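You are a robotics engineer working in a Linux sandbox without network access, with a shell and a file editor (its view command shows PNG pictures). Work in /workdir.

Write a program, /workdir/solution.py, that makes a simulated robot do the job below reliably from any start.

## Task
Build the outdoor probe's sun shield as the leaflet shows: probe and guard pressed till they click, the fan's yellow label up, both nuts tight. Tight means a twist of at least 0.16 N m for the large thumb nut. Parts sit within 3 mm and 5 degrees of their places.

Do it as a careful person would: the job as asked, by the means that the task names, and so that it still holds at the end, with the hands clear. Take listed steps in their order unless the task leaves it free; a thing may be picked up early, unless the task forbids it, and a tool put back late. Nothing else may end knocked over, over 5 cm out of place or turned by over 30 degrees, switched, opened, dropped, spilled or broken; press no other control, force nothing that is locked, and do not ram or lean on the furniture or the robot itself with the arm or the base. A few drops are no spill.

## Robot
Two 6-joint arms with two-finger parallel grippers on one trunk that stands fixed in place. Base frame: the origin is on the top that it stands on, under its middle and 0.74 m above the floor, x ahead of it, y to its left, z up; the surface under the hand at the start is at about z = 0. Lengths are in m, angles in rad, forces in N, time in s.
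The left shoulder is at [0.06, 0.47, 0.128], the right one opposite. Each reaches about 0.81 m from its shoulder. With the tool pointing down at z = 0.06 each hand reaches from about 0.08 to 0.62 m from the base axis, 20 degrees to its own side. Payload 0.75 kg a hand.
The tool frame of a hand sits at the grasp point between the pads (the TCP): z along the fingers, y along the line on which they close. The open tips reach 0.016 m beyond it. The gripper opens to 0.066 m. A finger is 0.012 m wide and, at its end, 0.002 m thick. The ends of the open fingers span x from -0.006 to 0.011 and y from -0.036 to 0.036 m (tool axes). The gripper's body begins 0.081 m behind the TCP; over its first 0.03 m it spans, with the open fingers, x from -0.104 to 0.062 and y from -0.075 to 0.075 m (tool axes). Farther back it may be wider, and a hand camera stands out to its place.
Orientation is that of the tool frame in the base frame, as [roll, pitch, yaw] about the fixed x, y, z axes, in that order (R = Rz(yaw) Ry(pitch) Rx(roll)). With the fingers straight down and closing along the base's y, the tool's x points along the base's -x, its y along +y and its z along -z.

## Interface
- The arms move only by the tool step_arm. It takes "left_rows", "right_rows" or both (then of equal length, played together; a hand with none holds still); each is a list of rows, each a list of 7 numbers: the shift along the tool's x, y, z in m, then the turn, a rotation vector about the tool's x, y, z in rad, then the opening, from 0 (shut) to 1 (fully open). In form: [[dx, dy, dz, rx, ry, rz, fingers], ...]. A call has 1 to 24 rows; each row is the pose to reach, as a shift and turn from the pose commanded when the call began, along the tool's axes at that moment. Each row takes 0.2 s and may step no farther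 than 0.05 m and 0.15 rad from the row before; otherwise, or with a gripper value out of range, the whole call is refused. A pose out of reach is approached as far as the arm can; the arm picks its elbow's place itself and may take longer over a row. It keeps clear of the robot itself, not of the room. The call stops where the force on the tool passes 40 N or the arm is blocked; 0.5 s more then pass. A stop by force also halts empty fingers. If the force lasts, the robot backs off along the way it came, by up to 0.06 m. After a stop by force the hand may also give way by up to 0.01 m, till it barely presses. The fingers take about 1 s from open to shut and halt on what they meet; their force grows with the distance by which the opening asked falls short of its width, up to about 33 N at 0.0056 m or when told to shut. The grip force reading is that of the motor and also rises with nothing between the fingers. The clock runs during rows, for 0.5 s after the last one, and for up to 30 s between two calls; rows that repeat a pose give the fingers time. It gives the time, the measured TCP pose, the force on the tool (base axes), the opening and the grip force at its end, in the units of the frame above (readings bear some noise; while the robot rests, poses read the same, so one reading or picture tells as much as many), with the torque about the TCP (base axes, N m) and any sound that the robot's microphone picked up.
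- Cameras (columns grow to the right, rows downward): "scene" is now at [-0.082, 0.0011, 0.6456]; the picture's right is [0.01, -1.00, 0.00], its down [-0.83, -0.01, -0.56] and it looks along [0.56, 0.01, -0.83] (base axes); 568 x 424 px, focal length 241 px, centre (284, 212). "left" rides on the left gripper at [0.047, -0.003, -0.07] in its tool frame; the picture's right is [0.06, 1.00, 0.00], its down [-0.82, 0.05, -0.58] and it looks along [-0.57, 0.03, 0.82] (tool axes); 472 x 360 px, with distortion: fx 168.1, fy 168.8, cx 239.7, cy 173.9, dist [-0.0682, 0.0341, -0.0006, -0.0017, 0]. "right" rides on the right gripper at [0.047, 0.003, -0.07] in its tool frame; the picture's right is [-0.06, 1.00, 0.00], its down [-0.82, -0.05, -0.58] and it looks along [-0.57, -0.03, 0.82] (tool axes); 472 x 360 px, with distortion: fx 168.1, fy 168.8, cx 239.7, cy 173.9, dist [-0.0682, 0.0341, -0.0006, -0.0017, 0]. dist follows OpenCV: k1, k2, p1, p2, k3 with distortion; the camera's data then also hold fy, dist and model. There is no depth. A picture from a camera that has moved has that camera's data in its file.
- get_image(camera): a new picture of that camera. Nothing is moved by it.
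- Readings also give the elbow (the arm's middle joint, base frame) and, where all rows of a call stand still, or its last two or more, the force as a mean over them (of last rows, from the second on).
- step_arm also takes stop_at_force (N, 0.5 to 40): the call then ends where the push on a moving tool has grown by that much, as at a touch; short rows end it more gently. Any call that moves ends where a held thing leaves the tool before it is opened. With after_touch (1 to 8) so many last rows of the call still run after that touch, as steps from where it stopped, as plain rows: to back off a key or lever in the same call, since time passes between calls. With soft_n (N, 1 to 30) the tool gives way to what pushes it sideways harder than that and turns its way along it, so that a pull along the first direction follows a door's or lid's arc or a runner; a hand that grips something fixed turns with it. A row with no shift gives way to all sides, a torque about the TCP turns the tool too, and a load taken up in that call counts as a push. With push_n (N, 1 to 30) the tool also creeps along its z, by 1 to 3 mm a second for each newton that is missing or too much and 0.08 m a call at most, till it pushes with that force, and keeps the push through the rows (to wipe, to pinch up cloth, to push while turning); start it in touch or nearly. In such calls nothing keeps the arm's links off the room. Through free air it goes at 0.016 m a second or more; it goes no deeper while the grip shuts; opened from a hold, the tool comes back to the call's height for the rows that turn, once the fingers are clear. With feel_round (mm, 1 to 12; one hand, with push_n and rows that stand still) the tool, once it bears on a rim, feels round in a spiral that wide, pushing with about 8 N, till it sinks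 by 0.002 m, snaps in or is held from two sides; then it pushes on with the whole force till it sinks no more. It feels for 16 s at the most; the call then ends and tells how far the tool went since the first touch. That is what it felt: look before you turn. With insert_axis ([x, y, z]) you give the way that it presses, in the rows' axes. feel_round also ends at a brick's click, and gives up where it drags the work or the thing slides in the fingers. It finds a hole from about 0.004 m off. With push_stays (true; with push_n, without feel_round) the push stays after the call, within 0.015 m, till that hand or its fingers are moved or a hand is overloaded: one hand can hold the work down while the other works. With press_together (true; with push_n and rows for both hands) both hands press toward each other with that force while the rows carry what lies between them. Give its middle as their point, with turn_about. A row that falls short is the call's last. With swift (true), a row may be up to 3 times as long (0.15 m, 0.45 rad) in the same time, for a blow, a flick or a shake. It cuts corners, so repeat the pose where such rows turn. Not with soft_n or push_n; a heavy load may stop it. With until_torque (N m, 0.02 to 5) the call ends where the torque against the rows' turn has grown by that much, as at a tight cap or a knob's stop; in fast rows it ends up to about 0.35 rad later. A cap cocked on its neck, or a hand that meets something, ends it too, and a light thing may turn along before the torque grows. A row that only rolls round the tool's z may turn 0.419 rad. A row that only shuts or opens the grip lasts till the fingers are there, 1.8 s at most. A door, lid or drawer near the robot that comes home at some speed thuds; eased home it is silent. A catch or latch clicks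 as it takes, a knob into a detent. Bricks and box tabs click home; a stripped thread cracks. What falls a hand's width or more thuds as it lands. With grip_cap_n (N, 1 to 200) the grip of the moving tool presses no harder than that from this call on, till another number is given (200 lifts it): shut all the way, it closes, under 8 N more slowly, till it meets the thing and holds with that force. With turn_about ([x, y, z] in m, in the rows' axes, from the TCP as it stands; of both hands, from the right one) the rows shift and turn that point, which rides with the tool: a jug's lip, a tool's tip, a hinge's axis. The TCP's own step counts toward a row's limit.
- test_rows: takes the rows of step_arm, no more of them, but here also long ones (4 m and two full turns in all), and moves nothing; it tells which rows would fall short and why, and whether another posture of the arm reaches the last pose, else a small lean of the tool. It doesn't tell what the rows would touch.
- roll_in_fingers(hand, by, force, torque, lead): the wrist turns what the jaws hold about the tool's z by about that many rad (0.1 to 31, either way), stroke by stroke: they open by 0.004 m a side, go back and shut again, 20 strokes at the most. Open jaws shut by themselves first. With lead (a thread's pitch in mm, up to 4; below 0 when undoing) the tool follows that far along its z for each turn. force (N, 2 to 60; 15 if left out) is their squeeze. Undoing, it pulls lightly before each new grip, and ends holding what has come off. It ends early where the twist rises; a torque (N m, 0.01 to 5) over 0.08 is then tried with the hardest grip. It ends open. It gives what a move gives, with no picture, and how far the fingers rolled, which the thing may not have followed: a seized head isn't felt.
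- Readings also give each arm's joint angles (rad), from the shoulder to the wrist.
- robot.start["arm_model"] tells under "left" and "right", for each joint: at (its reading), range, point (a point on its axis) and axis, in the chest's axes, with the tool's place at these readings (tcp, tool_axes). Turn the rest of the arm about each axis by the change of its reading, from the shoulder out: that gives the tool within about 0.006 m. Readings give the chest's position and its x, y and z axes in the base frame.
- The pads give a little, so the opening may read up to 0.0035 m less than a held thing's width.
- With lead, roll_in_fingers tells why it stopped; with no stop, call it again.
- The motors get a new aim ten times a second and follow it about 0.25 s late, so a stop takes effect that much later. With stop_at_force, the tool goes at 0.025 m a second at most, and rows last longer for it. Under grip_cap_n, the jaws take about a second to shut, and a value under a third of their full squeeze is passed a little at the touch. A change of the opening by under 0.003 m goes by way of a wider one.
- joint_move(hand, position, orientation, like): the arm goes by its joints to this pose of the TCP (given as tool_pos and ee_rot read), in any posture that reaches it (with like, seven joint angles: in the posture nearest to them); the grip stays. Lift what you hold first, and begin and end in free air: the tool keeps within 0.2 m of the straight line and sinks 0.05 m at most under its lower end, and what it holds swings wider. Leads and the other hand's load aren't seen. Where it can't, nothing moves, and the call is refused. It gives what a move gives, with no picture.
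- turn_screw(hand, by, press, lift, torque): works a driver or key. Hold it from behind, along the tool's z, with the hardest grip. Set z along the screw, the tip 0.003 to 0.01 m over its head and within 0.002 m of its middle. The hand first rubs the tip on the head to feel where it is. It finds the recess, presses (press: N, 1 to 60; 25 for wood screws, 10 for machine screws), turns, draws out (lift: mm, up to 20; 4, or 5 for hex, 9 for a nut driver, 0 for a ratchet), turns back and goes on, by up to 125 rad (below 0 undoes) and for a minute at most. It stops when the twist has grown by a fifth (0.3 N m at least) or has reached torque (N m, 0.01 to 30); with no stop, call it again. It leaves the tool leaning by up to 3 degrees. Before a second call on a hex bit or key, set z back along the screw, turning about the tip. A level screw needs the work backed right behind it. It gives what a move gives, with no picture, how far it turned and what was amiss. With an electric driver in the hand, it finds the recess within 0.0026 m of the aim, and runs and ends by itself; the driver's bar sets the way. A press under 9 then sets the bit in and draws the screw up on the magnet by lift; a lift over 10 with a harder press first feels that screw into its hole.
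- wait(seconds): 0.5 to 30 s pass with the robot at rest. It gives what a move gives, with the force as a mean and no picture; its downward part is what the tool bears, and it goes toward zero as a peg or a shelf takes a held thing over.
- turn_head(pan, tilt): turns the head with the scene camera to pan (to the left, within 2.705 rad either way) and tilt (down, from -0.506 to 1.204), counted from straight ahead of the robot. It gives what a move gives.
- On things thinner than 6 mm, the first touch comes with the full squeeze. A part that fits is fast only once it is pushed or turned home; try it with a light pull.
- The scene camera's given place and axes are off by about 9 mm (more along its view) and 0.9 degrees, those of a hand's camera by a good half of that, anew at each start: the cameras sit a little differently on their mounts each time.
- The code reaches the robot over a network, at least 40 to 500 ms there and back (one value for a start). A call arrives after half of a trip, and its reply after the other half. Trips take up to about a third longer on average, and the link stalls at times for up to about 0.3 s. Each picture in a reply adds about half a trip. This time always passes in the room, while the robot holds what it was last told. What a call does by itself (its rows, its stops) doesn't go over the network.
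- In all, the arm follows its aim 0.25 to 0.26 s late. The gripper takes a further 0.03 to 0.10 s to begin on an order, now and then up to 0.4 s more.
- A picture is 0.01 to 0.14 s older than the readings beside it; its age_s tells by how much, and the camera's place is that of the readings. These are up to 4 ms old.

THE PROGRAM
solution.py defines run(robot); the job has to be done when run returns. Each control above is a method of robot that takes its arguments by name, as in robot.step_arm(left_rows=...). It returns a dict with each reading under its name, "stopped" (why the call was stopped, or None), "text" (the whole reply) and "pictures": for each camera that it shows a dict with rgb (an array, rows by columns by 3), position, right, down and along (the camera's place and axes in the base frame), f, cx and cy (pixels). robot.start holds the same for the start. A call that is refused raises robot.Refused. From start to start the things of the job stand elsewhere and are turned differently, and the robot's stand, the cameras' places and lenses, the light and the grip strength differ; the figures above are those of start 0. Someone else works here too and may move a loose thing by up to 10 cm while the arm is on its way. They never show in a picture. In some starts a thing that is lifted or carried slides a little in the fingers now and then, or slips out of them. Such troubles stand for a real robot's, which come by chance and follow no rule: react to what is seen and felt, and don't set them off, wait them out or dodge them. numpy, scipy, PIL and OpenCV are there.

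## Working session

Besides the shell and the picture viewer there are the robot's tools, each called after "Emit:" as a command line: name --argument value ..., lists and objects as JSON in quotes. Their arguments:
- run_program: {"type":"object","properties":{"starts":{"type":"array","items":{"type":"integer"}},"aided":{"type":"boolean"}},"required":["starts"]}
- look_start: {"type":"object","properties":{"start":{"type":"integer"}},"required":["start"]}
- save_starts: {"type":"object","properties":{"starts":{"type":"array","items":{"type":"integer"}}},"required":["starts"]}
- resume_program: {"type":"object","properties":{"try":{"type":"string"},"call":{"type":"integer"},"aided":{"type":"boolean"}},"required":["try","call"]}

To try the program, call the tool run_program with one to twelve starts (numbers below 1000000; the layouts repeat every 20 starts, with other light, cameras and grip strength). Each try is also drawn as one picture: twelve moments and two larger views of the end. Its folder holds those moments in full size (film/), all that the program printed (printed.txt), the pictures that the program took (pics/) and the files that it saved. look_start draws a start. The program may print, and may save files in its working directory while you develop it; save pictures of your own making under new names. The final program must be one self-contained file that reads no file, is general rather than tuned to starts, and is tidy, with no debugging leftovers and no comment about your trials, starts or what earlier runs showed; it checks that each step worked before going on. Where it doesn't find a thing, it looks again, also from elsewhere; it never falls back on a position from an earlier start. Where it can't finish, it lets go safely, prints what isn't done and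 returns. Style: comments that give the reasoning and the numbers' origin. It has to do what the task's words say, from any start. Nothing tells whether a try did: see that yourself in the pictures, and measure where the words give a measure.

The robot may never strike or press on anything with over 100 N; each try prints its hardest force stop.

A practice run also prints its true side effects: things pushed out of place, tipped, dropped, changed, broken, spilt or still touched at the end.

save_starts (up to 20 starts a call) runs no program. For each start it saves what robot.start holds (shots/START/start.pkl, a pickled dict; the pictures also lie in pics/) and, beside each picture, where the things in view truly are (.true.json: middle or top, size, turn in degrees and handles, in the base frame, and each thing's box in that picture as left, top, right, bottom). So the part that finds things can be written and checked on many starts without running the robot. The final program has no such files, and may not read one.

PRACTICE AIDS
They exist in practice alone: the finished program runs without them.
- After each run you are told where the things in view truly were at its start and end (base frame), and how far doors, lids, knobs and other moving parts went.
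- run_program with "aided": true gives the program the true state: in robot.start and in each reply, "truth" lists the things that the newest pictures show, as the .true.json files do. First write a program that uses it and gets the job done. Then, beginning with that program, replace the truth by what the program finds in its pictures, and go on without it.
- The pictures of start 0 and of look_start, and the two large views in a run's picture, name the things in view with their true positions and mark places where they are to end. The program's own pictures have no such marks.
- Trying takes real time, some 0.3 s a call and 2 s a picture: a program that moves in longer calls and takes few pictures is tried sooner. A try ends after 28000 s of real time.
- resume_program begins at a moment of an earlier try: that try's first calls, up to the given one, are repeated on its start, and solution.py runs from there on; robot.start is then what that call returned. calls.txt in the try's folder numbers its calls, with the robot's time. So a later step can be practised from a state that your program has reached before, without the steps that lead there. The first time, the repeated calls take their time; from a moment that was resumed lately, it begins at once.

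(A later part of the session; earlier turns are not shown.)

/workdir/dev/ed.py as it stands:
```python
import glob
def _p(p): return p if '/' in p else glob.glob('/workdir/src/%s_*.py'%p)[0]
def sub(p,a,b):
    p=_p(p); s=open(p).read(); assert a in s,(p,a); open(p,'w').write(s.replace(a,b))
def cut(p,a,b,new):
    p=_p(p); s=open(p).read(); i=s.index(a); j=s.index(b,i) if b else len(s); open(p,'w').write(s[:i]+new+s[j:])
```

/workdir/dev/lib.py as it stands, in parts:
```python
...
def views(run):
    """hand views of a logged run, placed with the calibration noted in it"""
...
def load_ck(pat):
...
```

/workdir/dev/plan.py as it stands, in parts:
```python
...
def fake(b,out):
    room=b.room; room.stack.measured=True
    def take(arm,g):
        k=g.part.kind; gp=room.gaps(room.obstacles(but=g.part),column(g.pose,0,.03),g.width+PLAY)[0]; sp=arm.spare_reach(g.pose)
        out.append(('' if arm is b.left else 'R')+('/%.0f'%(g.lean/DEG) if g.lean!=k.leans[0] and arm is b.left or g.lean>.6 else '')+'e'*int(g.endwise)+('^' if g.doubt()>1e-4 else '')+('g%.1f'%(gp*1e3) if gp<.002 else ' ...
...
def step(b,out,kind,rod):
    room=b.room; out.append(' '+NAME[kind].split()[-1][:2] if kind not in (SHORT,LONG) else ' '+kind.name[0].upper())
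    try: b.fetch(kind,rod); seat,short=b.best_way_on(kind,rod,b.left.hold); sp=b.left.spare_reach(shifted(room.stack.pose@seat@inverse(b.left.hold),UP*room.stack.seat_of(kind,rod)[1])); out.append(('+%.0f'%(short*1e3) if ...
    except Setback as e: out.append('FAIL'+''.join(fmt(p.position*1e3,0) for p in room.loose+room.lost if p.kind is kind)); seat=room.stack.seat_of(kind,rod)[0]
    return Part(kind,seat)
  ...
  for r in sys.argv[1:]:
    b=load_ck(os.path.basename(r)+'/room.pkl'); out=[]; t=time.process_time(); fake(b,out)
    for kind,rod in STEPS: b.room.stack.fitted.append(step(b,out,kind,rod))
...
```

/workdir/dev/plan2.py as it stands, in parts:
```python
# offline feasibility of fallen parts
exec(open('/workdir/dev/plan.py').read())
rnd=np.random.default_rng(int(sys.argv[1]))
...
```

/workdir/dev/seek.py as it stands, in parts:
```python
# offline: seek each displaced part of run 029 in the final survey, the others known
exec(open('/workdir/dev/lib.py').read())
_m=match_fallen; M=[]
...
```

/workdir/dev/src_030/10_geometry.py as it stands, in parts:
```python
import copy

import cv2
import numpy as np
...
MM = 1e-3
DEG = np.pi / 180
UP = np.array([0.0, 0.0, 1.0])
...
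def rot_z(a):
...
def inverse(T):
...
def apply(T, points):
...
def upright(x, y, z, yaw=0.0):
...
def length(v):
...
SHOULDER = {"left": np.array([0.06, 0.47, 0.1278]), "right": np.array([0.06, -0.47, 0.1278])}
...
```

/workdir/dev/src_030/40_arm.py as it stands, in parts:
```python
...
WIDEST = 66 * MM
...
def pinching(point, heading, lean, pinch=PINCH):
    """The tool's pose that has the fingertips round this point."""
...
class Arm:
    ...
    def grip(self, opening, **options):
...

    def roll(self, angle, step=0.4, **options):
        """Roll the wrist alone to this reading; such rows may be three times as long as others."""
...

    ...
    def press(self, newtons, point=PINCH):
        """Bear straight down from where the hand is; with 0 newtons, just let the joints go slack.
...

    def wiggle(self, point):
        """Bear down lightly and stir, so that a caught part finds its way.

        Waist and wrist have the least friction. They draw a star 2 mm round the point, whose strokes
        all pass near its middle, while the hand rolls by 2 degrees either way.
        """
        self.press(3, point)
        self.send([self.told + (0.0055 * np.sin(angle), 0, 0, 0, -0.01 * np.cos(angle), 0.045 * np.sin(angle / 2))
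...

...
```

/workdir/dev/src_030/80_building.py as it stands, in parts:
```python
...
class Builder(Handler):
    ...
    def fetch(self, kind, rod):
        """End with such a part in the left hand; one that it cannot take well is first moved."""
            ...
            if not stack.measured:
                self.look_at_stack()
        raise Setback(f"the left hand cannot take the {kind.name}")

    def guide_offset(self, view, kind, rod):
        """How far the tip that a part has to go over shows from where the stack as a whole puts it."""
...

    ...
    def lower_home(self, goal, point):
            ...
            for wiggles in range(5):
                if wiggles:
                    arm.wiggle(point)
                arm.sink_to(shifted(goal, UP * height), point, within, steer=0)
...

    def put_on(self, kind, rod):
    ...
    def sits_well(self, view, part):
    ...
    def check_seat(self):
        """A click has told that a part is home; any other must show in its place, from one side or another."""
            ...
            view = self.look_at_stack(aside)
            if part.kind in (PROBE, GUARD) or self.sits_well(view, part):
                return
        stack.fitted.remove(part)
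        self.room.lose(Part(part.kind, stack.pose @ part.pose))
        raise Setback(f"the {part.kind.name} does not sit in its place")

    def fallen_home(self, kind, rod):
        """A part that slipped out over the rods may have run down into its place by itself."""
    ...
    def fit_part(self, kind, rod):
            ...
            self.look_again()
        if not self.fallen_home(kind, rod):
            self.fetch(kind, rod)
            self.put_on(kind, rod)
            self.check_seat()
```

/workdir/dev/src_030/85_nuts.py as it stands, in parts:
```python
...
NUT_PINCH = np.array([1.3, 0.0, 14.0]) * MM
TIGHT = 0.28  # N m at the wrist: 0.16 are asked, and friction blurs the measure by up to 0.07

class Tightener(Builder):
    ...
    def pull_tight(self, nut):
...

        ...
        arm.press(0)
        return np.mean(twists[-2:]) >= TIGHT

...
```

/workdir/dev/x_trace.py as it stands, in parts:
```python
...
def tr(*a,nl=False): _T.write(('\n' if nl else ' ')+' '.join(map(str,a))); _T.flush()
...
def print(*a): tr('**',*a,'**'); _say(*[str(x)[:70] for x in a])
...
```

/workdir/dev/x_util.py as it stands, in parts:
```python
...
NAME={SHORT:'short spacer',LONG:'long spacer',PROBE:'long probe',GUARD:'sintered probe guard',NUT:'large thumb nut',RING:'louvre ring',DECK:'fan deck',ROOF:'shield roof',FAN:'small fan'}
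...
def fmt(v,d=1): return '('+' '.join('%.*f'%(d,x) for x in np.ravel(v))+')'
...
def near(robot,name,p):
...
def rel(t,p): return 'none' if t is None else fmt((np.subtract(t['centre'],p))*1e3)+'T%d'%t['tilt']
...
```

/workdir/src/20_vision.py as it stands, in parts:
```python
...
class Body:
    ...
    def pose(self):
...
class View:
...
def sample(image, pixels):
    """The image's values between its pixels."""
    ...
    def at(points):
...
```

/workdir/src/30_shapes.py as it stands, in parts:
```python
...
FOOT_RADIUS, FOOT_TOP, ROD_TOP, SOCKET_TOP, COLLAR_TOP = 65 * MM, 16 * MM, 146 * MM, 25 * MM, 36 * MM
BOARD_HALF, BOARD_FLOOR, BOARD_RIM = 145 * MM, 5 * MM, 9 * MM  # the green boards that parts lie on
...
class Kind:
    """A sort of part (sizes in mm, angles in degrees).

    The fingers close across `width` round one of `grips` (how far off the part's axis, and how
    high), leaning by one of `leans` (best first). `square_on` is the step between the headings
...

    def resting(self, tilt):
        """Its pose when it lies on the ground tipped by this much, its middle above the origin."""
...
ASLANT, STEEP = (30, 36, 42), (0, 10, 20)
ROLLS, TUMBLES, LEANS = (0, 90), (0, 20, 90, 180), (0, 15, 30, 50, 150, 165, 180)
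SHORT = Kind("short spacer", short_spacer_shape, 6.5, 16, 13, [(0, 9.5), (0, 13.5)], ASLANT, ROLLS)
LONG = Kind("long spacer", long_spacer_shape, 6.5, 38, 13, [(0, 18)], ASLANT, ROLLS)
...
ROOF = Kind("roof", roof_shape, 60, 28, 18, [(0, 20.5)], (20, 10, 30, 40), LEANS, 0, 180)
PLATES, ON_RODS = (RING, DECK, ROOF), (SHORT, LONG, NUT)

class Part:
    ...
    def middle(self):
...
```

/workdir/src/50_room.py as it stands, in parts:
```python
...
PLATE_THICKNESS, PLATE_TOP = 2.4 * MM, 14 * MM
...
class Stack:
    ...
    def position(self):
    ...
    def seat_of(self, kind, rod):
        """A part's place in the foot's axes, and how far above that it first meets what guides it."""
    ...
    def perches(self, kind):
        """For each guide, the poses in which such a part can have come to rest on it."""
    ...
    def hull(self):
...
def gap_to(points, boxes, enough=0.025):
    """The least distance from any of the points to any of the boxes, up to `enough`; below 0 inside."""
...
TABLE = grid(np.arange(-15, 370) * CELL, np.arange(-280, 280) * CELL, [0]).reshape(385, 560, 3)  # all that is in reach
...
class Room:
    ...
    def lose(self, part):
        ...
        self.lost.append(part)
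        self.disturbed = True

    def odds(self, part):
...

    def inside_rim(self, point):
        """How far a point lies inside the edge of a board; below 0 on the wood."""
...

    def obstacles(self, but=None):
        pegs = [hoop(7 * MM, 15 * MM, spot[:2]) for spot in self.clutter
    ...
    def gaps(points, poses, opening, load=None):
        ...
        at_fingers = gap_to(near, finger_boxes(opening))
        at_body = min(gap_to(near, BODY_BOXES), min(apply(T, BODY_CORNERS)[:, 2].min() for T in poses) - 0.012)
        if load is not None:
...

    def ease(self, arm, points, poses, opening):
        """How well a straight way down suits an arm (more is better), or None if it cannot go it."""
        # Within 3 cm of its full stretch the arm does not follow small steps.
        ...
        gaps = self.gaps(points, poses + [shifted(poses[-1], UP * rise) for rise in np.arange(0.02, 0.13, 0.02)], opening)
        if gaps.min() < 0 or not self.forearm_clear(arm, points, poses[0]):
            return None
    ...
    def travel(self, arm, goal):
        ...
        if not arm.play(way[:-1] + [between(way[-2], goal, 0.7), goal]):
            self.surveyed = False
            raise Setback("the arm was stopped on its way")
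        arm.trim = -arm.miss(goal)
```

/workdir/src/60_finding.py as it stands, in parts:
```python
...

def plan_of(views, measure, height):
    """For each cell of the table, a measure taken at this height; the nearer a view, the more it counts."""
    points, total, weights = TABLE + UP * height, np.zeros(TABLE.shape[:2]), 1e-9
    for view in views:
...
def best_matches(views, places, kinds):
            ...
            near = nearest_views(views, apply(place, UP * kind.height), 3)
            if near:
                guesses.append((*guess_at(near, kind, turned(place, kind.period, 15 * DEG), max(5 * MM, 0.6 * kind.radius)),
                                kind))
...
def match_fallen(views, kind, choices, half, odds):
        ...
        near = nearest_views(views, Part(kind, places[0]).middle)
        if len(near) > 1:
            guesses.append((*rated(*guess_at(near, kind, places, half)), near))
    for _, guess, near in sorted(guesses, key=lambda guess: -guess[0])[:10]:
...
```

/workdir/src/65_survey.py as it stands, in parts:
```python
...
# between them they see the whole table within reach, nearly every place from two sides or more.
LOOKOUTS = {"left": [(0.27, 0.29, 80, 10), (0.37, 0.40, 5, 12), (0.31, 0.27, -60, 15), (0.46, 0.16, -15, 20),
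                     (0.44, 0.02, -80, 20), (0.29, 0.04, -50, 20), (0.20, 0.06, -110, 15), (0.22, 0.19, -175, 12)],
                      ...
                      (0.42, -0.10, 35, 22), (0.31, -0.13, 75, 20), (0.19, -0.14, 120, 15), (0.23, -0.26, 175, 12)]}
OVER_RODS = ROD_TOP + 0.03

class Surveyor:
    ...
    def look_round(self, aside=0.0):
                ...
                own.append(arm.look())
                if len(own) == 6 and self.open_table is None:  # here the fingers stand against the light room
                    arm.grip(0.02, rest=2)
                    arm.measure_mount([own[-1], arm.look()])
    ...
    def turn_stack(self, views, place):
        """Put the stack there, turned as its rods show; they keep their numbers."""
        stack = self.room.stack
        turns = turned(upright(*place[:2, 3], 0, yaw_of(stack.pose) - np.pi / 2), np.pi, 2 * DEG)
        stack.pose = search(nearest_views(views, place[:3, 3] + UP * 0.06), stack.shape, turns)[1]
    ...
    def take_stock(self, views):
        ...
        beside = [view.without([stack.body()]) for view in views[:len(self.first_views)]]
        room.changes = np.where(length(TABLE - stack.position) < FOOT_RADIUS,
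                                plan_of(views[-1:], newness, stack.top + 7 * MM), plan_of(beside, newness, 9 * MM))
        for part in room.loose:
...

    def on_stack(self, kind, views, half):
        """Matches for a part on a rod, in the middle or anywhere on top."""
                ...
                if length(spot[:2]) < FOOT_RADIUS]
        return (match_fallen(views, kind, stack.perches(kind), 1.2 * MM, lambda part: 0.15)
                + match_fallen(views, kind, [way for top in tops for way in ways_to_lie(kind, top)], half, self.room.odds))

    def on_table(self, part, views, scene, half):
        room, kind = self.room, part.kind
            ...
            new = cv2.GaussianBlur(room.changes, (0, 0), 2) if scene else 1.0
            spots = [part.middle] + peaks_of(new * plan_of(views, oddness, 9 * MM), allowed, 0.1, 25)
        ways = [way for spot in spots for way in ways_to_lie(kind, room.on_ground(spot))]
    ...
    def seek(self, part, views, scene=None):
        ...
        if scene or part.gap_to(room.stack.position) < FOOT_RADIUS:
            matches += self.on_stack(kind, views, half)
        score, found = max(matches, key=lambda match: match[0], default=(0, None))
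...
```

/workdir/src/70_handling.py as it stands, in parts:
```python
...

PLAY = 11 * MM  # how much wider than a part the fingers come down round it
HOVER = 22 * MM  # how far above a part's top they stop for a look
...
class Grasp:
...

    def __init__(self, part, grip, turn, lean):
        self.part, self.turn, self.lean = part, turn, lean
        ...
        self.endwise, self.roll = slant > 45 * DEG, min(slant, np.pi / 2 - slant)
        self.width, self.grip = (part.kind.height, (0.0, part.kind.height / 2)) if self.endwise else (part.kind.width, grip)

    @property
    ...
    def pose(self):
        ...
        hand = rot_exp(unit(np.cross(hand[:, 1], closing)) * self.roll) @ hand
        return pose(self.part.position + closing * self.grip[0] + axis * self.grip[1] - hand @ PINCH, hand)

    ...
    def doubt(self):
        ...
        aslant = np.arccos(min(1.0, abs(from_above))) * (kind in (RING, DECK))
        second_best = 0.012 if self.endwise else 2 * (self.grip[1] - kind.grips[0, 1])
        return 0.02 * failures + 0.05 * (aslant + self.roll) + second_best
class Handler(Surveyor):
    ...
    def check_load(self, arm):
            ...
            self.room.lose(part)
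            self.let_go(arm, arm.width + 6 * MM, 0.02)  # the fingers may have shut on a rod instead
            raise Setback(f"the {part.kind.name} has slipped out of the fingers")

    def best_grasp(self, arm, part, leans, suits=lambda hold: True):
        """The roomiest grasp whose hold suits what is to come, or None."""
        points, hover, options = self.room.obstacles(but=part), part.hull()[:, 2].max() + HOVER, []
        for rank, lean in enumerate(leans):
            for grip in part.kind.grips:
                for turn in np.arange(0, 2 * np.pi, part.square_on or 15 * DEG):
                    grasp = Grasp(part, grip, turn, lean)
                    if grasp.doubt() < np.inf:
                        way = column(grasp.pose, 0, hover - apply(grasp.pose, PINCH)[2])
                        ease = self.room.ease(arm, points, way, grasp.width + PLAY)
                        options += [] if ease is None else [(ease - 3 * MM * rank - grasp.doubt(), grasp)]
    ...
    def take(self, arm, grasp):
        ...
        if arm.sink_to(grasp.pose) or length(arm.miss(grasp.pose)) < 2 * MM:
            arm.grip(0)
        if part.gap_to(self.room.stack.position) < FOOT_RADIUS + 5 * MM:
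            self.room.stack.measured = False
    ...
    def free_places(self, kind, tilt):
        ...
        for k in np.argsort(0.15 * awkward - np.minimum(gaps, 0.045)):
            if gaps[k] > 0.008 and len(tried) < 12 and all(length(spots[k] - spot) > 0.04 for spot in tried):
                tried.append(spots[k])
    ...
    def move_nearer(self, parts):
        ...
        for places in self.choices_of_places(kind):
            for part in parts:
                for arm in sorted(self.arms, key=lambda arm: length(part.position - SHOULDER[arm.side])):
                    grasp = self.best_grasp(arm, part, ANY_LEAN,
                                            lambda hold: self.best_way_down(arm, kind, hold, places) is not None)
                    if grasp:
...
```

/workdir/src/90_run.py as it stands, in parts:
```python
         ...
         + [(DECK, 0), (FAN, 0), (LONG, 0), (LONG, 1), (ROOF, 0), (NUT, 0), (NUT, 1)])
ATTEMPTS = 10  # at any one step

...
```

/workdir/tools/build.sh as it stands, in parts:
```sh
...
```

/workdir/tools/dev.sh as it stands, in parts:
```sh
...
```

```bash
cd /workdir; export OMP_NUM_THREADS=1; python - <<'E'
exec(open('dev/ed.py').read())
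cut('65','LOOKOUTS = {','OVER_RODS =','''LOOKOUTS = {"left": [(0.32, 0.28, 120, 12), (0.27, 0.29, 80, 10), (0.36, 0.32, 30, 12), (0.37, 0.40, 5, 12),
                     (0.31, 0.27, -60, 15), (0.36, 0.28, -120, 12), (0.46, 0.16, -15, 20), (0.44, 0.02, -80, 20),
                     (0.29, 0.04, -50, 20), (0.20, 0.06, -110, 15), (0.22, 0.19, -175, 12)],
            "right": [(0.30, -0.22, -75, 10), (0.37, -0.29, 10, 12), (0.50, -0.29, -5, 25), (0.56, -0.22, 25, 30),
                      (0.42, -0.10, 35, 22), (0.28, -0.28, 90, 12), (0.31, -0.13, 75, 20), (0.19, -0.14, 120, 15),
                      (0.23, -0.26, 175, 12)]}
''')
sub('65',"if len(own) == 6 and self.open_table is None:  # here the fingers stand against the light room\n",
 "if len(own) == len(LOOKOUTS[arm.side]) - 2 and not self.first_views:  # the fingers show against the room\n")
sub('65',"1.2 * MM, lambda part: 0.15)","1.2 * MM, lambda part: odds(part) + 0.1)")
sub('65',"half, self.room.odds))","half, odds))")
sub('65','''top."""
        stack = self.room.stack''','''top."""
        stack, odds = self.room.stack, self.room.odds''')
sub('60',"        if len(near) > 1:\n","        if near:\n")
sub('60','''a measure taken at this height; the nearer a view, the more it counts."""
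    points, total, weights = TABLE + UP * height,''','''a measure taken at its height; the nearer a view, the more it counts."""
    points, total, weights = TABLE + np.multiply.outer(heights, UP),''')
sub('60',"def plan_of(views, measure, height)","def plan_of(views, measure, heights)")
cut('50',"    def inside_rim","    def obstacles",'''    def inside_rim(self, points):
        """How far points lie inside the edge of a board; below 0 on the wood."""
        return np.max([BOARD_HALF - abs(apply(inverse(board), points)[..., :2]).max(-1) for board in self.boards], 0, initial=-1)

    def ground(self, points):
        """How high the wood, a board or a loose plate lies below these points."""
        heights = BOARD_FLOOR * (self.inside_rim(points) > 0)
        for part in self.loose:
            if part.kind in PLATES:
                heights = np.maximum(heights, (part.position[2] + PLATE_TOP) * (part.gap_to(points) < -5 * MM))
        return heights

    def on_ground(self, point):
        return upright(*point[:2], self.ground(point))

''')
sub('65',"""stack.position) < FOOT_RADIUS,
                                plan_of(views[-1:], newness, stack.top + 7 * MM), plan_of(beside, newness, 9 * MM))""",
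"""stack.position) < FOOT_RADIUS, plan_of(views[-1:], newness, stack.top + 7 * MM),
                                plan_of(beside, newness, room.ground(TABLE) + 7 * MM))""")
sub('65',"plan_of(views, oddness, 9 * MM)","plan_of(views, oddness, room.ground(TABLE) + 7 * MM)")
sub('50',"        if gaps.min() < 0 or not","        if gaps[0] < 0 or gaps[1] < 8 * MM or not")
sub('50',"            self.surveyed = False\n","            self.disturbed = True\n")
# grips with their own widths
cut('30',"    The fingers close across `width`","    def resting",'''    The fingers close round one of `grips` (how far off the part's axis, how high, how wide), leaning
    by one of `leans`; the best come first. `square_on` is the step between the headings that the
    shape allows them, and `period` the least turn after which the part looks the same; 0 stands
    for any. After a fall it lies tipped by about one of `tilts`.
    """

    def __init__(self, name, shape, radius, height, grips, leans, tilts, square_on=0, period=0):
        self.name, self.shape = name, shape
        self.radius, self.height, self.width = radius * MM, height * MM, grips[0][2] * MM
        self.grips, self.leans, self.tilts = np.array(grips) * MM, np.array(leans) * DEG, np.array(tilts) * DEG
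        self.square_on, self.period = square_on * DEG, period * DEG

''')
cut('30','SHORT = Kind(','PLATES, ON_RODS','''SHORT = Kind("short spacer", short_spacer_shape, 6.5, 16, [(0, 9.5, 13), (0, 13.5, 13)], ASLANT, ROLLS)
LONG = Kind("long spacer", long_spacer_shape, 6.5, 38, [(0, 18, 13), (0, 8, 13), (0, 33, 13)], ASLANT, ROLLS)
PROBE = Kind("probe", probe_shape, 6, 43, [(0, 16, 12), (0, 9, 12), (0, 22, 12), (0, 37, 5.5)], ASLANT, ROLLS)
GUARD = Kind("probe guard", guard_shape, 6.5, 25, [(0, 13, 13), (0, 7, 13), (0, 19, 13)], ASLANT, ROLLS)
NUT = Kind("thumb nut", nut_shape, 12.5, 14, [(0, 8, 25), (0, 11.5, 25)], STEEP, TUMBLES)
FAN = Kind("fan", fan_shape, 28, 20, [(0, 14.5, 40)], STEEP, TUMBLES, 90, 90)
RING = Kind("louvre ring", ring_shape, 60, 14, [(42.5, 4, 35), (-42.5, 4, 35)], (0,), LEANS, 180, 180)
DECK = Kind("fan deck", deck_shape, 60, 24, [(0, 18.5, 47)], (0, 10), LEANS, 180, 180)
ROOF = Kind("roof", roof_shape, 60, 28, [(0, 20.5, 18)], (20, 10, 30, 40), LEANS, 0, 180)
''')
sub('70',"PLAY = 11 * MM  # how much wider than a part the fingers come down round it","PLAY, LEAST_PLAY = 11 * MM, 6 * MM  # how much wider than a part the fingers open round it")
sub('70',"        self.width, self.grip = (part.kind.height, (0.0, part.kind.height / 2)) if self.endwise else (part.kind.width, grip)\n",
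"        self.aside, self.height, self.width = (0.0, part.kind.height / 2, part.kind.height) if self.endwise else grip\n        self.opening = self.width + play\n")
sub('70',"def __init__(self, part, grip, turn, lean):","def __init__(self, part, grip, turn, lean, play):")
sub('70',"closing * self.grip[0] + axis * self.grip[1]","closing * self.aside + axis * self.height")
sub('70',"2 * (self.grip[1] - kind.grips[0, 1])","2 * abs(self.height - kind.grips[0, 1])")
sub('70',"def best_grasp(self, arm, part, leans, suits=lambda hold: True):","def best_grasp(self, arm, part, leans, suits, play=PLAY):")
sub('70',"Grasp(part, grip, turn, lean)","Grasp(part, grip, turn, lean, play)")
sub('70',"grasp.width + PLAY","grasp.opening")
sub('70',"width + 6 * MM","width + LEAST_PLAY"); sub('80',"width + 6 * MM","width + LEAST_PLAY")
sub('70',"""            arm.grip(0)
        if part.gap_to""","""            arm.shut()
        if part.gap_to""")
sub('40',"    def roll(self",'''    def shut(self):
        """Grip as hard as can be; the second row allows for fingers that are late to start."""
        self.grip(0)
        self.grip(0, rest=2)

    def roll(self''')
sub('40',"the second row allows","the second call allows")
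sub('70','''            for part in parts:
                for arm in sorted(self.arms, key=lambda arm: length(part.position - SHOULDER[arm.side])):
                    grasp = self.best_grasp(arm, part, ANY_LEAN,
                                            lambda hold: self.best_way_down(arm, kind, hold, places) is not None)''','''            for play, part in itertools.product((PLAY, LEAST_PLAY), parts):
                for arm in sorted(self.arms, key=lambda arm: length(part.position - SHOULDER[arm.side])):
                    grasp = self.best_grasp(arm, part, ANY_LEAN,
                                            lambda hold: self.best_way_down(arm, kind, hold, places) is not None, play)''')
sub('10',"import copy\n","import copy\nimport itertools\n")
sub('80',"""                if wiggles:
                    arm.wiggle(point)""","""                if wiggles:
                    arm.wiggle(point, 2 * (wiggles - 1))""")
sub('40',"def wiggle(self, point):","def wiggle(self, point, relief=0):")
sub('40','''either way.
        """
''','''either way. Friction in the
        joints keeps some of an earlier push; pulling up first by `relief` newtons undoes that.
        """
        if relief:
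            self.press(-relief, point)
''')
sub('80',"""            self.check_seat()
""","""            self.check_seat()
        self.rounds = 0
""")
sub('80',"""self.sits_well(view, part):
                return
""","""self.sits_well(view, part):
                self.stack_view = self.look_at_stack() if aside else view
                return
""")
sub('80',"""            self.look_at_stack()
        if room.disturbed""","""            self.stack_view = self.look_at_stack()
        if room.disturbed""")
sub('80',"""            self.put_on(kind, rod)
            self.check_seat()""","""            self.put_on(kind, rod)
        self.check_seat()""")
sub('85',"TIGHT = 0.28  # N m at the wrist: 0.16 are asked, and friction blurs the measure by up to 0.07",
"""# N m at the wrist: 0.16 are asked, and friction blurs the measure by up to 0.07. A weak grip may
# slip on the knurl before the twist that is aimed at.
TIGHT_ENOUGH, TIGHT = 0.25, 0.28""")
sub('85',"return np.mean(twists[-2:]) >= TIGHT","return np.convolve(twists, (0.5, 0.5)).max() >= TIGHT_ENOUGH")
sub('90',"ATTEMPTS = 10","ATTEMPTS = 14")
sub('dev/plan.py',"k.width+PLAY","g.opening") if 0 else None
sub('dev/plan.py',"g.width+PLAY","g.opening")
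sub('dev/plan.py',"b=load_ck(os.path.basename(r)+'/room.pkl'); out=[]; t","b=load_ck(os.path.basename(r)+'/ck_*_45_0.pkl'); out=[]; t")
sub('dev/plan.py',"room=b.room; room.stack.measured=True","room=b.room; room.stack.measured=True; room.ruled_out=[]")
E
(timeout 570 python dev/plan.py runs/030_start1{52,49,50,51} > /tmp/o1 2>&1 &  timeout 570 python dev/plan.py runs/030_start1{53,54,56,61} > /tmp/o2 2>&1; wait); cat /tmp/o1 /tmp/o2
```

```text
152 89s  pr gu ri>R>>R>FAIL(269 314 5)(417 446 5)(210 110 0) S+10 S+10 ri+20 S+5 SR>+5 ri+5 SR> SR/40>+5 de faR> L+10 LR>+10 ro/40 nu/20g1.1 nuFAIL(486 129 0)
149 78s  pr/42 gu/36g1.0 ri>>>>FAIL(265 299 5)(407 438 5)(110 210 0) S+10 S+10 ri+20 SR>+5 SR> ri+5 SR> SR> de faR> L+10 L^ ro/40 nu/10 nu/20
150 101s  pr guR> ri>>>>FAIL(290 306 5)(426 450 5)(110 250 0) S+10 S+10 ri+20 S/42+5 SR>+5 ri+5 SR>+5 SR>+5 de faR> L+10 LR>+5 ro/40 nuR> nuR>
151 60s  pr gu ri>>/10^>>FAIL(432 452 5)(295 309 5)(460 80 0) S+10 S+10 ri+20 S+5 S+5 ri+5 S+5 SR> de fa L+5 LR>+5 ro/40 nu nuR>
153 98s  pr guR> ri>>>>FAIL(293 250 5)(437 385 5)(110 240 0) S+10 S+10 ri+20 SR>+5 SR> ri+5 SRg1.8>+5 SR> de faR> L^ LRg1.8>+5 roR> nu/10 nuR>
154 66s  pr guR/40> ri>>R>>FAIL(281 307 5)(420 447 5)(110 260 0) S+10 S+10 ri+20 S Sg0.6+5 ri+5 S+5 S+5 de faR> L^ LR>+5 ro/40 nu nu/20
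156 108s  pr guR> ri>>R>>FAIL(280 301 5)(433 426 5)(110 -120 0) S+10 S+10 ri+20 S+5 S+5 ri+5 SR>+5 SR>+5 de fa/10 L+5 LR/40>+10 ro/40 nuR> nuR>
161 70s  pr gu ri>>>>FAIL(288 286 5)(399 449 5)(130 30 0) S+10 S+10 ri+20 S+5 SR> ri+5 SR>+5 SRg0.1> de fa/10 L/36+10 LR>+5 ro/40 nu/10 nuR>
```

```bash
cd /workdir; export OMP_NUM_THREADS=1; python - <<'E'
exec(open('dev/ed.py').read())
sub('50','''def ease(self, arm, points, poses, opening):
        """How well a straight way down suits an arm (more is better), or None if it cannot go it."""''','''def ease(self, arm, points, poses, opening, margin=8 * MM):
        """How well a straight way down suits an arm (more is better), or None if it cannot go it.

        The hand's body has to keep the margin: it sways by some millimetres on the way up.
        """''')
sub('50',"gaps[1] < 8 * MM or","gaps[1] < margin or")
sub('80',"""                ease = self.room.ease(self.left, points, column(goal, short, entry + 15 * MM), kind.width + LEAST_PLAY)""",
"""                way = column(goal, short, entry + 15 * MM)  # the rods guide the hand here, so it needs no margin
                ease = self.room.ease(self.left, points, way, kind.width + LEAST_PLAY, 0.0)""")
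sub('70',"way, grasp.opening)","way, grasp.opening, play - 3 * MM)")
sub('70',"suits, play=PLAY):","suits, play=PLAY, beside=()):")
sub('70',"""        points, hover, options = self.room.obstacles(but=part), part.hull()[:, 2].max() + HOVER, []
""","""        points = np.vstack([self.room.obstacles(but=part), *(other.hull() for other in beside)])
        hover, options = part.hull()[:, 2].max() + HOVER, []
""")
sub('80',"    def guide_offset",'''    def make_way_for_roof(self):
        """The roof comes as high as the hand's body, so a nut that could not be taken beside it is moved first."""
        stack = self.room.stack
        roof = Part(ROOF, stack.pose @ stack.seat_of(ROOF, 0)[0])
        for nut in [part for part in self.room.loose if part.kind is NUT and roof.gap_to(part.middle) < 0.1]:
            if not self.best_grasp(self.left, nut, NUT.leans, lambda hold: True, PLAY + 4 * MM, [roof]):
                self.move_nearer([nut])

    def guide_offset''')
sub('80',"""        if not self.fallen_home(kind, rod):
""","""        if not self.fallen_home(kind, rod):
            if kind is ROOF:
                self.make_way_for_roof()
""")
sub('dev/plan.py',"try: b.fetch","try: kind is ROOF and b.make_way_for_roof(); b.fetch")
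E
cat > dev/plan2.py <<'E'
# offline feasibility of fallen parts on or beside the stack: seed, where, kinds
exec(open('/workdir/dev/plan.py').read())
rnd=np.random.default_rng(int(sys.argv[1])); where=sys.argv[2]
for arg in sys.argv[3:]:
    n,tilt=map(int,arg.split(':')); kind,rod=STEPS[n]; out=[]; t=time.process_time()
    for r in ('149','151','153','161'):
        b=load_ck('030_start%s/ck_*_%d.pkl'%(r,n)); fake(b,out); room=b.room; st=room.stack
        room.loose=[p for p in room.loose if p.kind is not kind]; P=room.obstacles(); P=P[P[:,2]>(st.top+.002 if where=='top' else 0)]; tree=KDTree(P[:,:2])
        while True:
            rad=rnd.uniform(.018 if n<2 else .03,.058 if n<2 else .047) if where=='top' else rnd.uniform(.07,.09+kind.radius); s=st.position+rot_z(rnd.uniform(0,6.28))@(rad,0,0)
            p=Part(kind,(pose(s+UP*st.top) if where=='top' else room.on_ground(s))@upright(0,0,0,rnd.uniform(0,6.28))@kind.resting(tilt*DEG))
            if tree.query(p.hull()[:,:2])[0].min()>.002 and tree.query(p.middle[:2])[0]>.007 and (where=='top' or length((p.hull()-st.position)[:,:2]).min()>.065): break
        room.loose.append(p); o=len(out); step(b,out,kind,rod); out[o]=' | '
    print(where,kind.name,n,tilt,'%.0fs'%(time.process_time()-t),re.sub(r'\(.*?\)','',''.join(out)),flush=True)
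E
(timeout 570 python dev/plan.py runs/030_start1{52,49,53} > /tmp/o1 2>&1 &  timeout 570 python dev/plan2.py 0 top 0:90 1:90 4:90 10:0 14:90 17:180 > /tmp/o2 2>&1; wait); cat /tmp/o1 /tmp/o2
```

```text
152 65s  pr gu ri+15 S+10 S+10 ri+20 S+5 SR>+5 ri+5 SR> SR/40>+5 de faR> L+10 LR>+10 ro/10>/40 nu nu/20g1.1
149 57s  pr/42 gu/36g1.0 ri+15 S+10 S+10 ri+20 SR>+5 SR> ri+5 SR>+5 SR> de faR> L+10 L^ ro/30>/40 nu nu/20
153 88s  pr guR> ri+15 S+10 S+10 ri+20 SR>+5 SR> ri+5 SRg1.8> SR> de faR> L^ LRg1.8>+5 roR> nu/10 nuR>
top probe 0 90 147s  | FAIL | /40^> | /40e^>t90R/50> | R>
top probe guard 1 90 110s  | FAIL | /50> | FAIL | /50>
top short spacer 4 90 67s  | FAIL | /50g0.1>+10 | FAIL | /50g1.8>+10
top short spacer 10 0 9s  |  |  |  | 
top long spacer 14 90 122s  | FAIL | /50^g0.3>+5 | FAIL | /50g0.7>+5
```

```bash
cd /workdir; export OMP_NUM_THREADS=1; python - <<'E'
exec(open('dev/ed.py').read())
sub('70',"            for grip in part.kind.grips:\n","            for grip in grips:\n")
sub('70',"        hover, options = part.hull()[:, 2].max() + HOVER, []\n","""        hover, options = part.hull()[:, 2].max() + HOVER, []
        grips = [grip for grip in part.kind.grips if part.tipped or abs(grip[1] - part.kind.grips[0, 1]) < 5 * MM]
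""")
s=open('dev/plan2.py').read().replace("o=len(out); step(b,out,kind,rod); out[o]=' | '","""g=[b.best_grasp(a,p,ANY_LEAN,lambda h:True,LEAST_PLAY) for a in b.arms]; q=inverse(st.pose)@p.pose; print(r,fmt(Part(kind,q).middle*1e3,0),fmt(q[:3,2]),[x and (round(x.lean/DEG),x.endwise) for x in g],'%.1f'%(1e3*max(room.gaps(room.obstacles(but=p),[x.pose],x.opening)[0] for x in (Grasp(p,gr,t*DEG,l,LEAST_PLAY) for gr in kind.grips for t in (0,90,180,270) for l in ANY_LEAN))))""")
open('/tmp/p3.py','w').write(s)
E
python /tmp/p3.py 0 top 0:90 1:90 4:90
```

```text
149 (52 20 22) (0.0 1.0 0.0) [None, (40, np.True_)] 5.3
151 (48 -21 22) (-0.7 -0.7 0.0) [(30, np.True_), (50, np.False_)] 4.0
153 (-40 15 22) (0.9 0.4 0.0) [(40, np.True_), (50, np.False_)] 4.5
161 (51 -26 22) (0.8 -0.6 0.0) [(30, np.True_), (30, np.False_)] 7.0
top probe 0 90 21s 
149 (-30 -34 22) (-0.7 0.7 0.0) [(40, np.False_), (40, np.False_)] 6.8
151 (-42 21 22) (0.2 1.0 0.0) [(30, np.False_), (50, np.True_)] 5.4
153 (-21 -24 22) (-0.7 0.7 0.0) [(40, np.True_), (50, np.False_)] 3.6
161 (-37 -19 22) (-0.7 -0.7 0.0) [(40, np.False_), None] 4.5
top probe guard 1 90 17s 
149 (28 14 45) (1.0 0.2 0.0) [(30, np.True_), None] 3.2
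151 (6 -33 45) (1.0 -0.2 0.0) [(20, np.True_), (30, np.True_)] 4.5
153 (8 35 45) (-1.0 -0.1 0.0) [(30, np.True_), None] 4.7
161 (-34 14 45) (-0.5 0.9 0.0) [(30, np.False_), None] 3.7
top short spacer 4 90 11s 
```

```bash
cd /workdir; export OMP_NUM_THREADS=1; sed -i "s/except Setback as e: out.append('FAIL'+/except Setback as e: out.append('FAIL:'+str(e)[:22]+/" dev/plan.py; sed "s/('149','151','153','161')/('149','153')/" dev/plan2.py > /tmp/p3.py; python - <<'E'
import sys; sys.argv=['x','0','top','4:90']
s=open('/tmp/p3.py').read().replace("rnd=np","""_f=Handler.free_places
def f(b,k,t): r=_f(b,k,t); print(len(r),sorted({fmt(Part(k,p).middle[:2]*1e3,0) for p in r})); return r
Handler.free_places=f
rnd=np""")
exec(s)
E
```

```text
12 ['(140 -90)', '(140 20)', '(150 110)', '(170 -10)', '(170 -60)', '(170 70)', '(180 30)', '(210 90)', '(220 50)', '(250 90)', '(260 50)', '(280 -70)']
0 []
12 ['(130 60)', '(140 20)', '(150 -100)', '(150 110)', '(170 70)', '(180 30)', '(190 120)', '(210 80)', '(220 40)', '(230 0)', '(240 110)', '(270 -10)']
top short spacer 4 90 37s  | FAIL:no hand can take the s | R/50>+10
```

```bash
cd /workdir; export OMP_NUM_THREADS=1; python - <<'E'
exec(open('dev/ed.py').read())
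sub('50',"for T in poses) - 0.012)","for T in poses) - BOARD_FLOOR)")
exec(open('/workdir/dev/lib.py').read())
print([(l,round(apply(pinching((0,0,.0065),0,l*DEG),BODY_CORNERS)[:,2].min()*1e3)) for l in (-60,-50,-40,-30,40,45,50,55)])
E
(timeout 570 python dev/plan2.py 1 side 17:90 17:0 14:90 12:90 > /tmp/o1 2>&1 &  timeout 570 python dev/plan2.py 0 top 0:90 4:90 14:90 > /tmp/o2 2>&1; wait); cat /tmp/o1 /tmp/o2
```

```text
[(-60, -33), (-50, -6), (-40, 22), (-30, 49), (40, 38), (45, 29), (50, 20), (55, 10)]
side thumb nut 17 90 121s  | FAIL:no hand can take the t | /50g1.7> | /50> | /30e^>t90/50>
side thumb nut 17 0 42s  | R> | /40> | /30> | /20
side long spacer 14 90 217s  | R/50^g0.6>+5 | >t90/50>+5 | e^>t90/50>+5 | R/40e^g1.5>t90/50>+5
side fan 12 90 55s  | R>t90/50> | /50> | R> | e^>t90/50>
top probe 0 90 172s  | R/40e^>t90/40^> | /40^> | /40e^>t90/40^> | R/40^g0.8>
top short spacer 4 90 136s  | e^g1.9>t90/50>+10 | /50>+10 | e^>t90/50>+10 | /50g1.2>+10
top long spacer 14 90 165s  | g0.0>t90/50>+5 | /50^g0.3>+5 | e^>t90/50>+5 | /50g0.7>+5
```

```bash
cd /workdir; export OMP_NUM_THREADS=1; python - <<'E'
exec(open('dev/ed.py').read())
cut('65',"    def on_stack","    def on_table",'''    def on_stack(self, part, views, half):
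        """Matches for a part on a rod, in the middle or where the top looks new."""
        room, stack, kind = self.room, self.room.stack, part.kind
        top, new = length(TABLE - stack.position) < FOOT_RADIUS, cv2.GaussianBlur(room.changes, (0, 0), 2)
        spots = [stack.position] if kind in PLATES else peaks_of(new, top, 0.1, 8)
        spots += [part.middle] * int(part.gap_to(stack.position) < FOOT_RADIUS - kind.radius)
        ways = [way for spot in spots for way in ways_to_lie(kind, upright(*spot[:2], stack.top))]
        return (match_fallen(views, kind, stack.perches(kind), 1.2 * MM, lambda found: room.odds(found) + 0.1)
                + match_fallen(views, kind, ways, half, room.odds))

''')
sub('65',"self.on_stack(kind, views, half)","self.on_stack(part, views, half)")
sub('65',"allowed, 0.1, 25)","allowed, 0.1, 25 if scene else 8)")
sub('70',"len(tried) < 12 and","len(tried) < 12 and len(places) < 20 and")
E
cat > dev/x_drop.py <<'E'

# ---- experiment: let parts fall out at a random row of their carry ----
import random
DROP={'row':None}
def inject(robot):
    plain=robot.step_arm
    def step_arm(**kw):
        s='left' if 'left_rows' in kw else 'right'; a=getattr(JOB,s); rows=kw[s+'_rows']
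        if a.load and DROP['row'] is not None and any(f.name=='travel' for f in __import__('traceback').extract_stack()):
            k=min(DROP['row'],len(rows)-1) if len(rows)<24 else DROP['row']
            if k<len(rows):
                rows=[r[:6]+[r[6] if i<k-1 else (a.width+5*MM)/WIDEST] for i,r in enumerate(rows[:k+2])]
                plain(**{s+'_rows':rows}); o=plain(**{s+'_rows':[[0]*7]}); DROP['row']=None
                return dict(o,stopped='injected',text=o['text']+'\nDROP %d'%k)
            DROP['row']-=len(rows)
        return plain(**kw)
    robot.step_arm=step_arm
    return random.Random(int(robot.start['left_tool_pos'][0]*1e4)*7+int(robot.start['left_tool_pos'][1]*1e4))
MAXAGAIN=12
E
cat > dev/x_lie.py <<'E'

def run(robot):
    global JOB
    b=JOB=Job(robot); rnd=inject(robot); b.next_step(); b.stack_view=b.look_at_stack(); room=b.room
    def state(kind,p): b.look_from_head(); tr('NOW'+rel(near(robot,NAME[kind],p),p))
    for kind in rnd.sample([PROBE,GUARD,SHORT,LONG,NUT,FAN],3)+[RING]:
        tr(kind.name,'#%d'%robot.n,nl=True); S={}
        def lay():
            if room.disturbed: b.look_again()
            if kind is RING: DROP['row']=rnd.randint(5,14); S['p']=1; b.fetch(RING,0); S['p']=b.left.load; b.put_on(RING,0)
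            b.choices_of_places=lambda k:[b.free_places(k,np.pi/2)]
            try: S['p']=b.move_nearer([p for p in room.loose if p.kind is kind])
            finally: del b.choices_of_places
        b.persist(lay,1 if kind is RING else 2); DROP['row']=None
        if not isinstance(S.get('p'),Part): continue
        tr('   ',nl=True)
        def stand():
            if room.disturbed: b.look_again()
            for _ in range(4):
                if not S['p'].tipped: break
                S['p']=b.move_nearer([S['p']]); state(kind,S['p'].middle)
        b.persist(stand,4)
E
tools/dev.sh dev/x_drop.py dev/x_lie.py
```

```text
2391 solution.py
```

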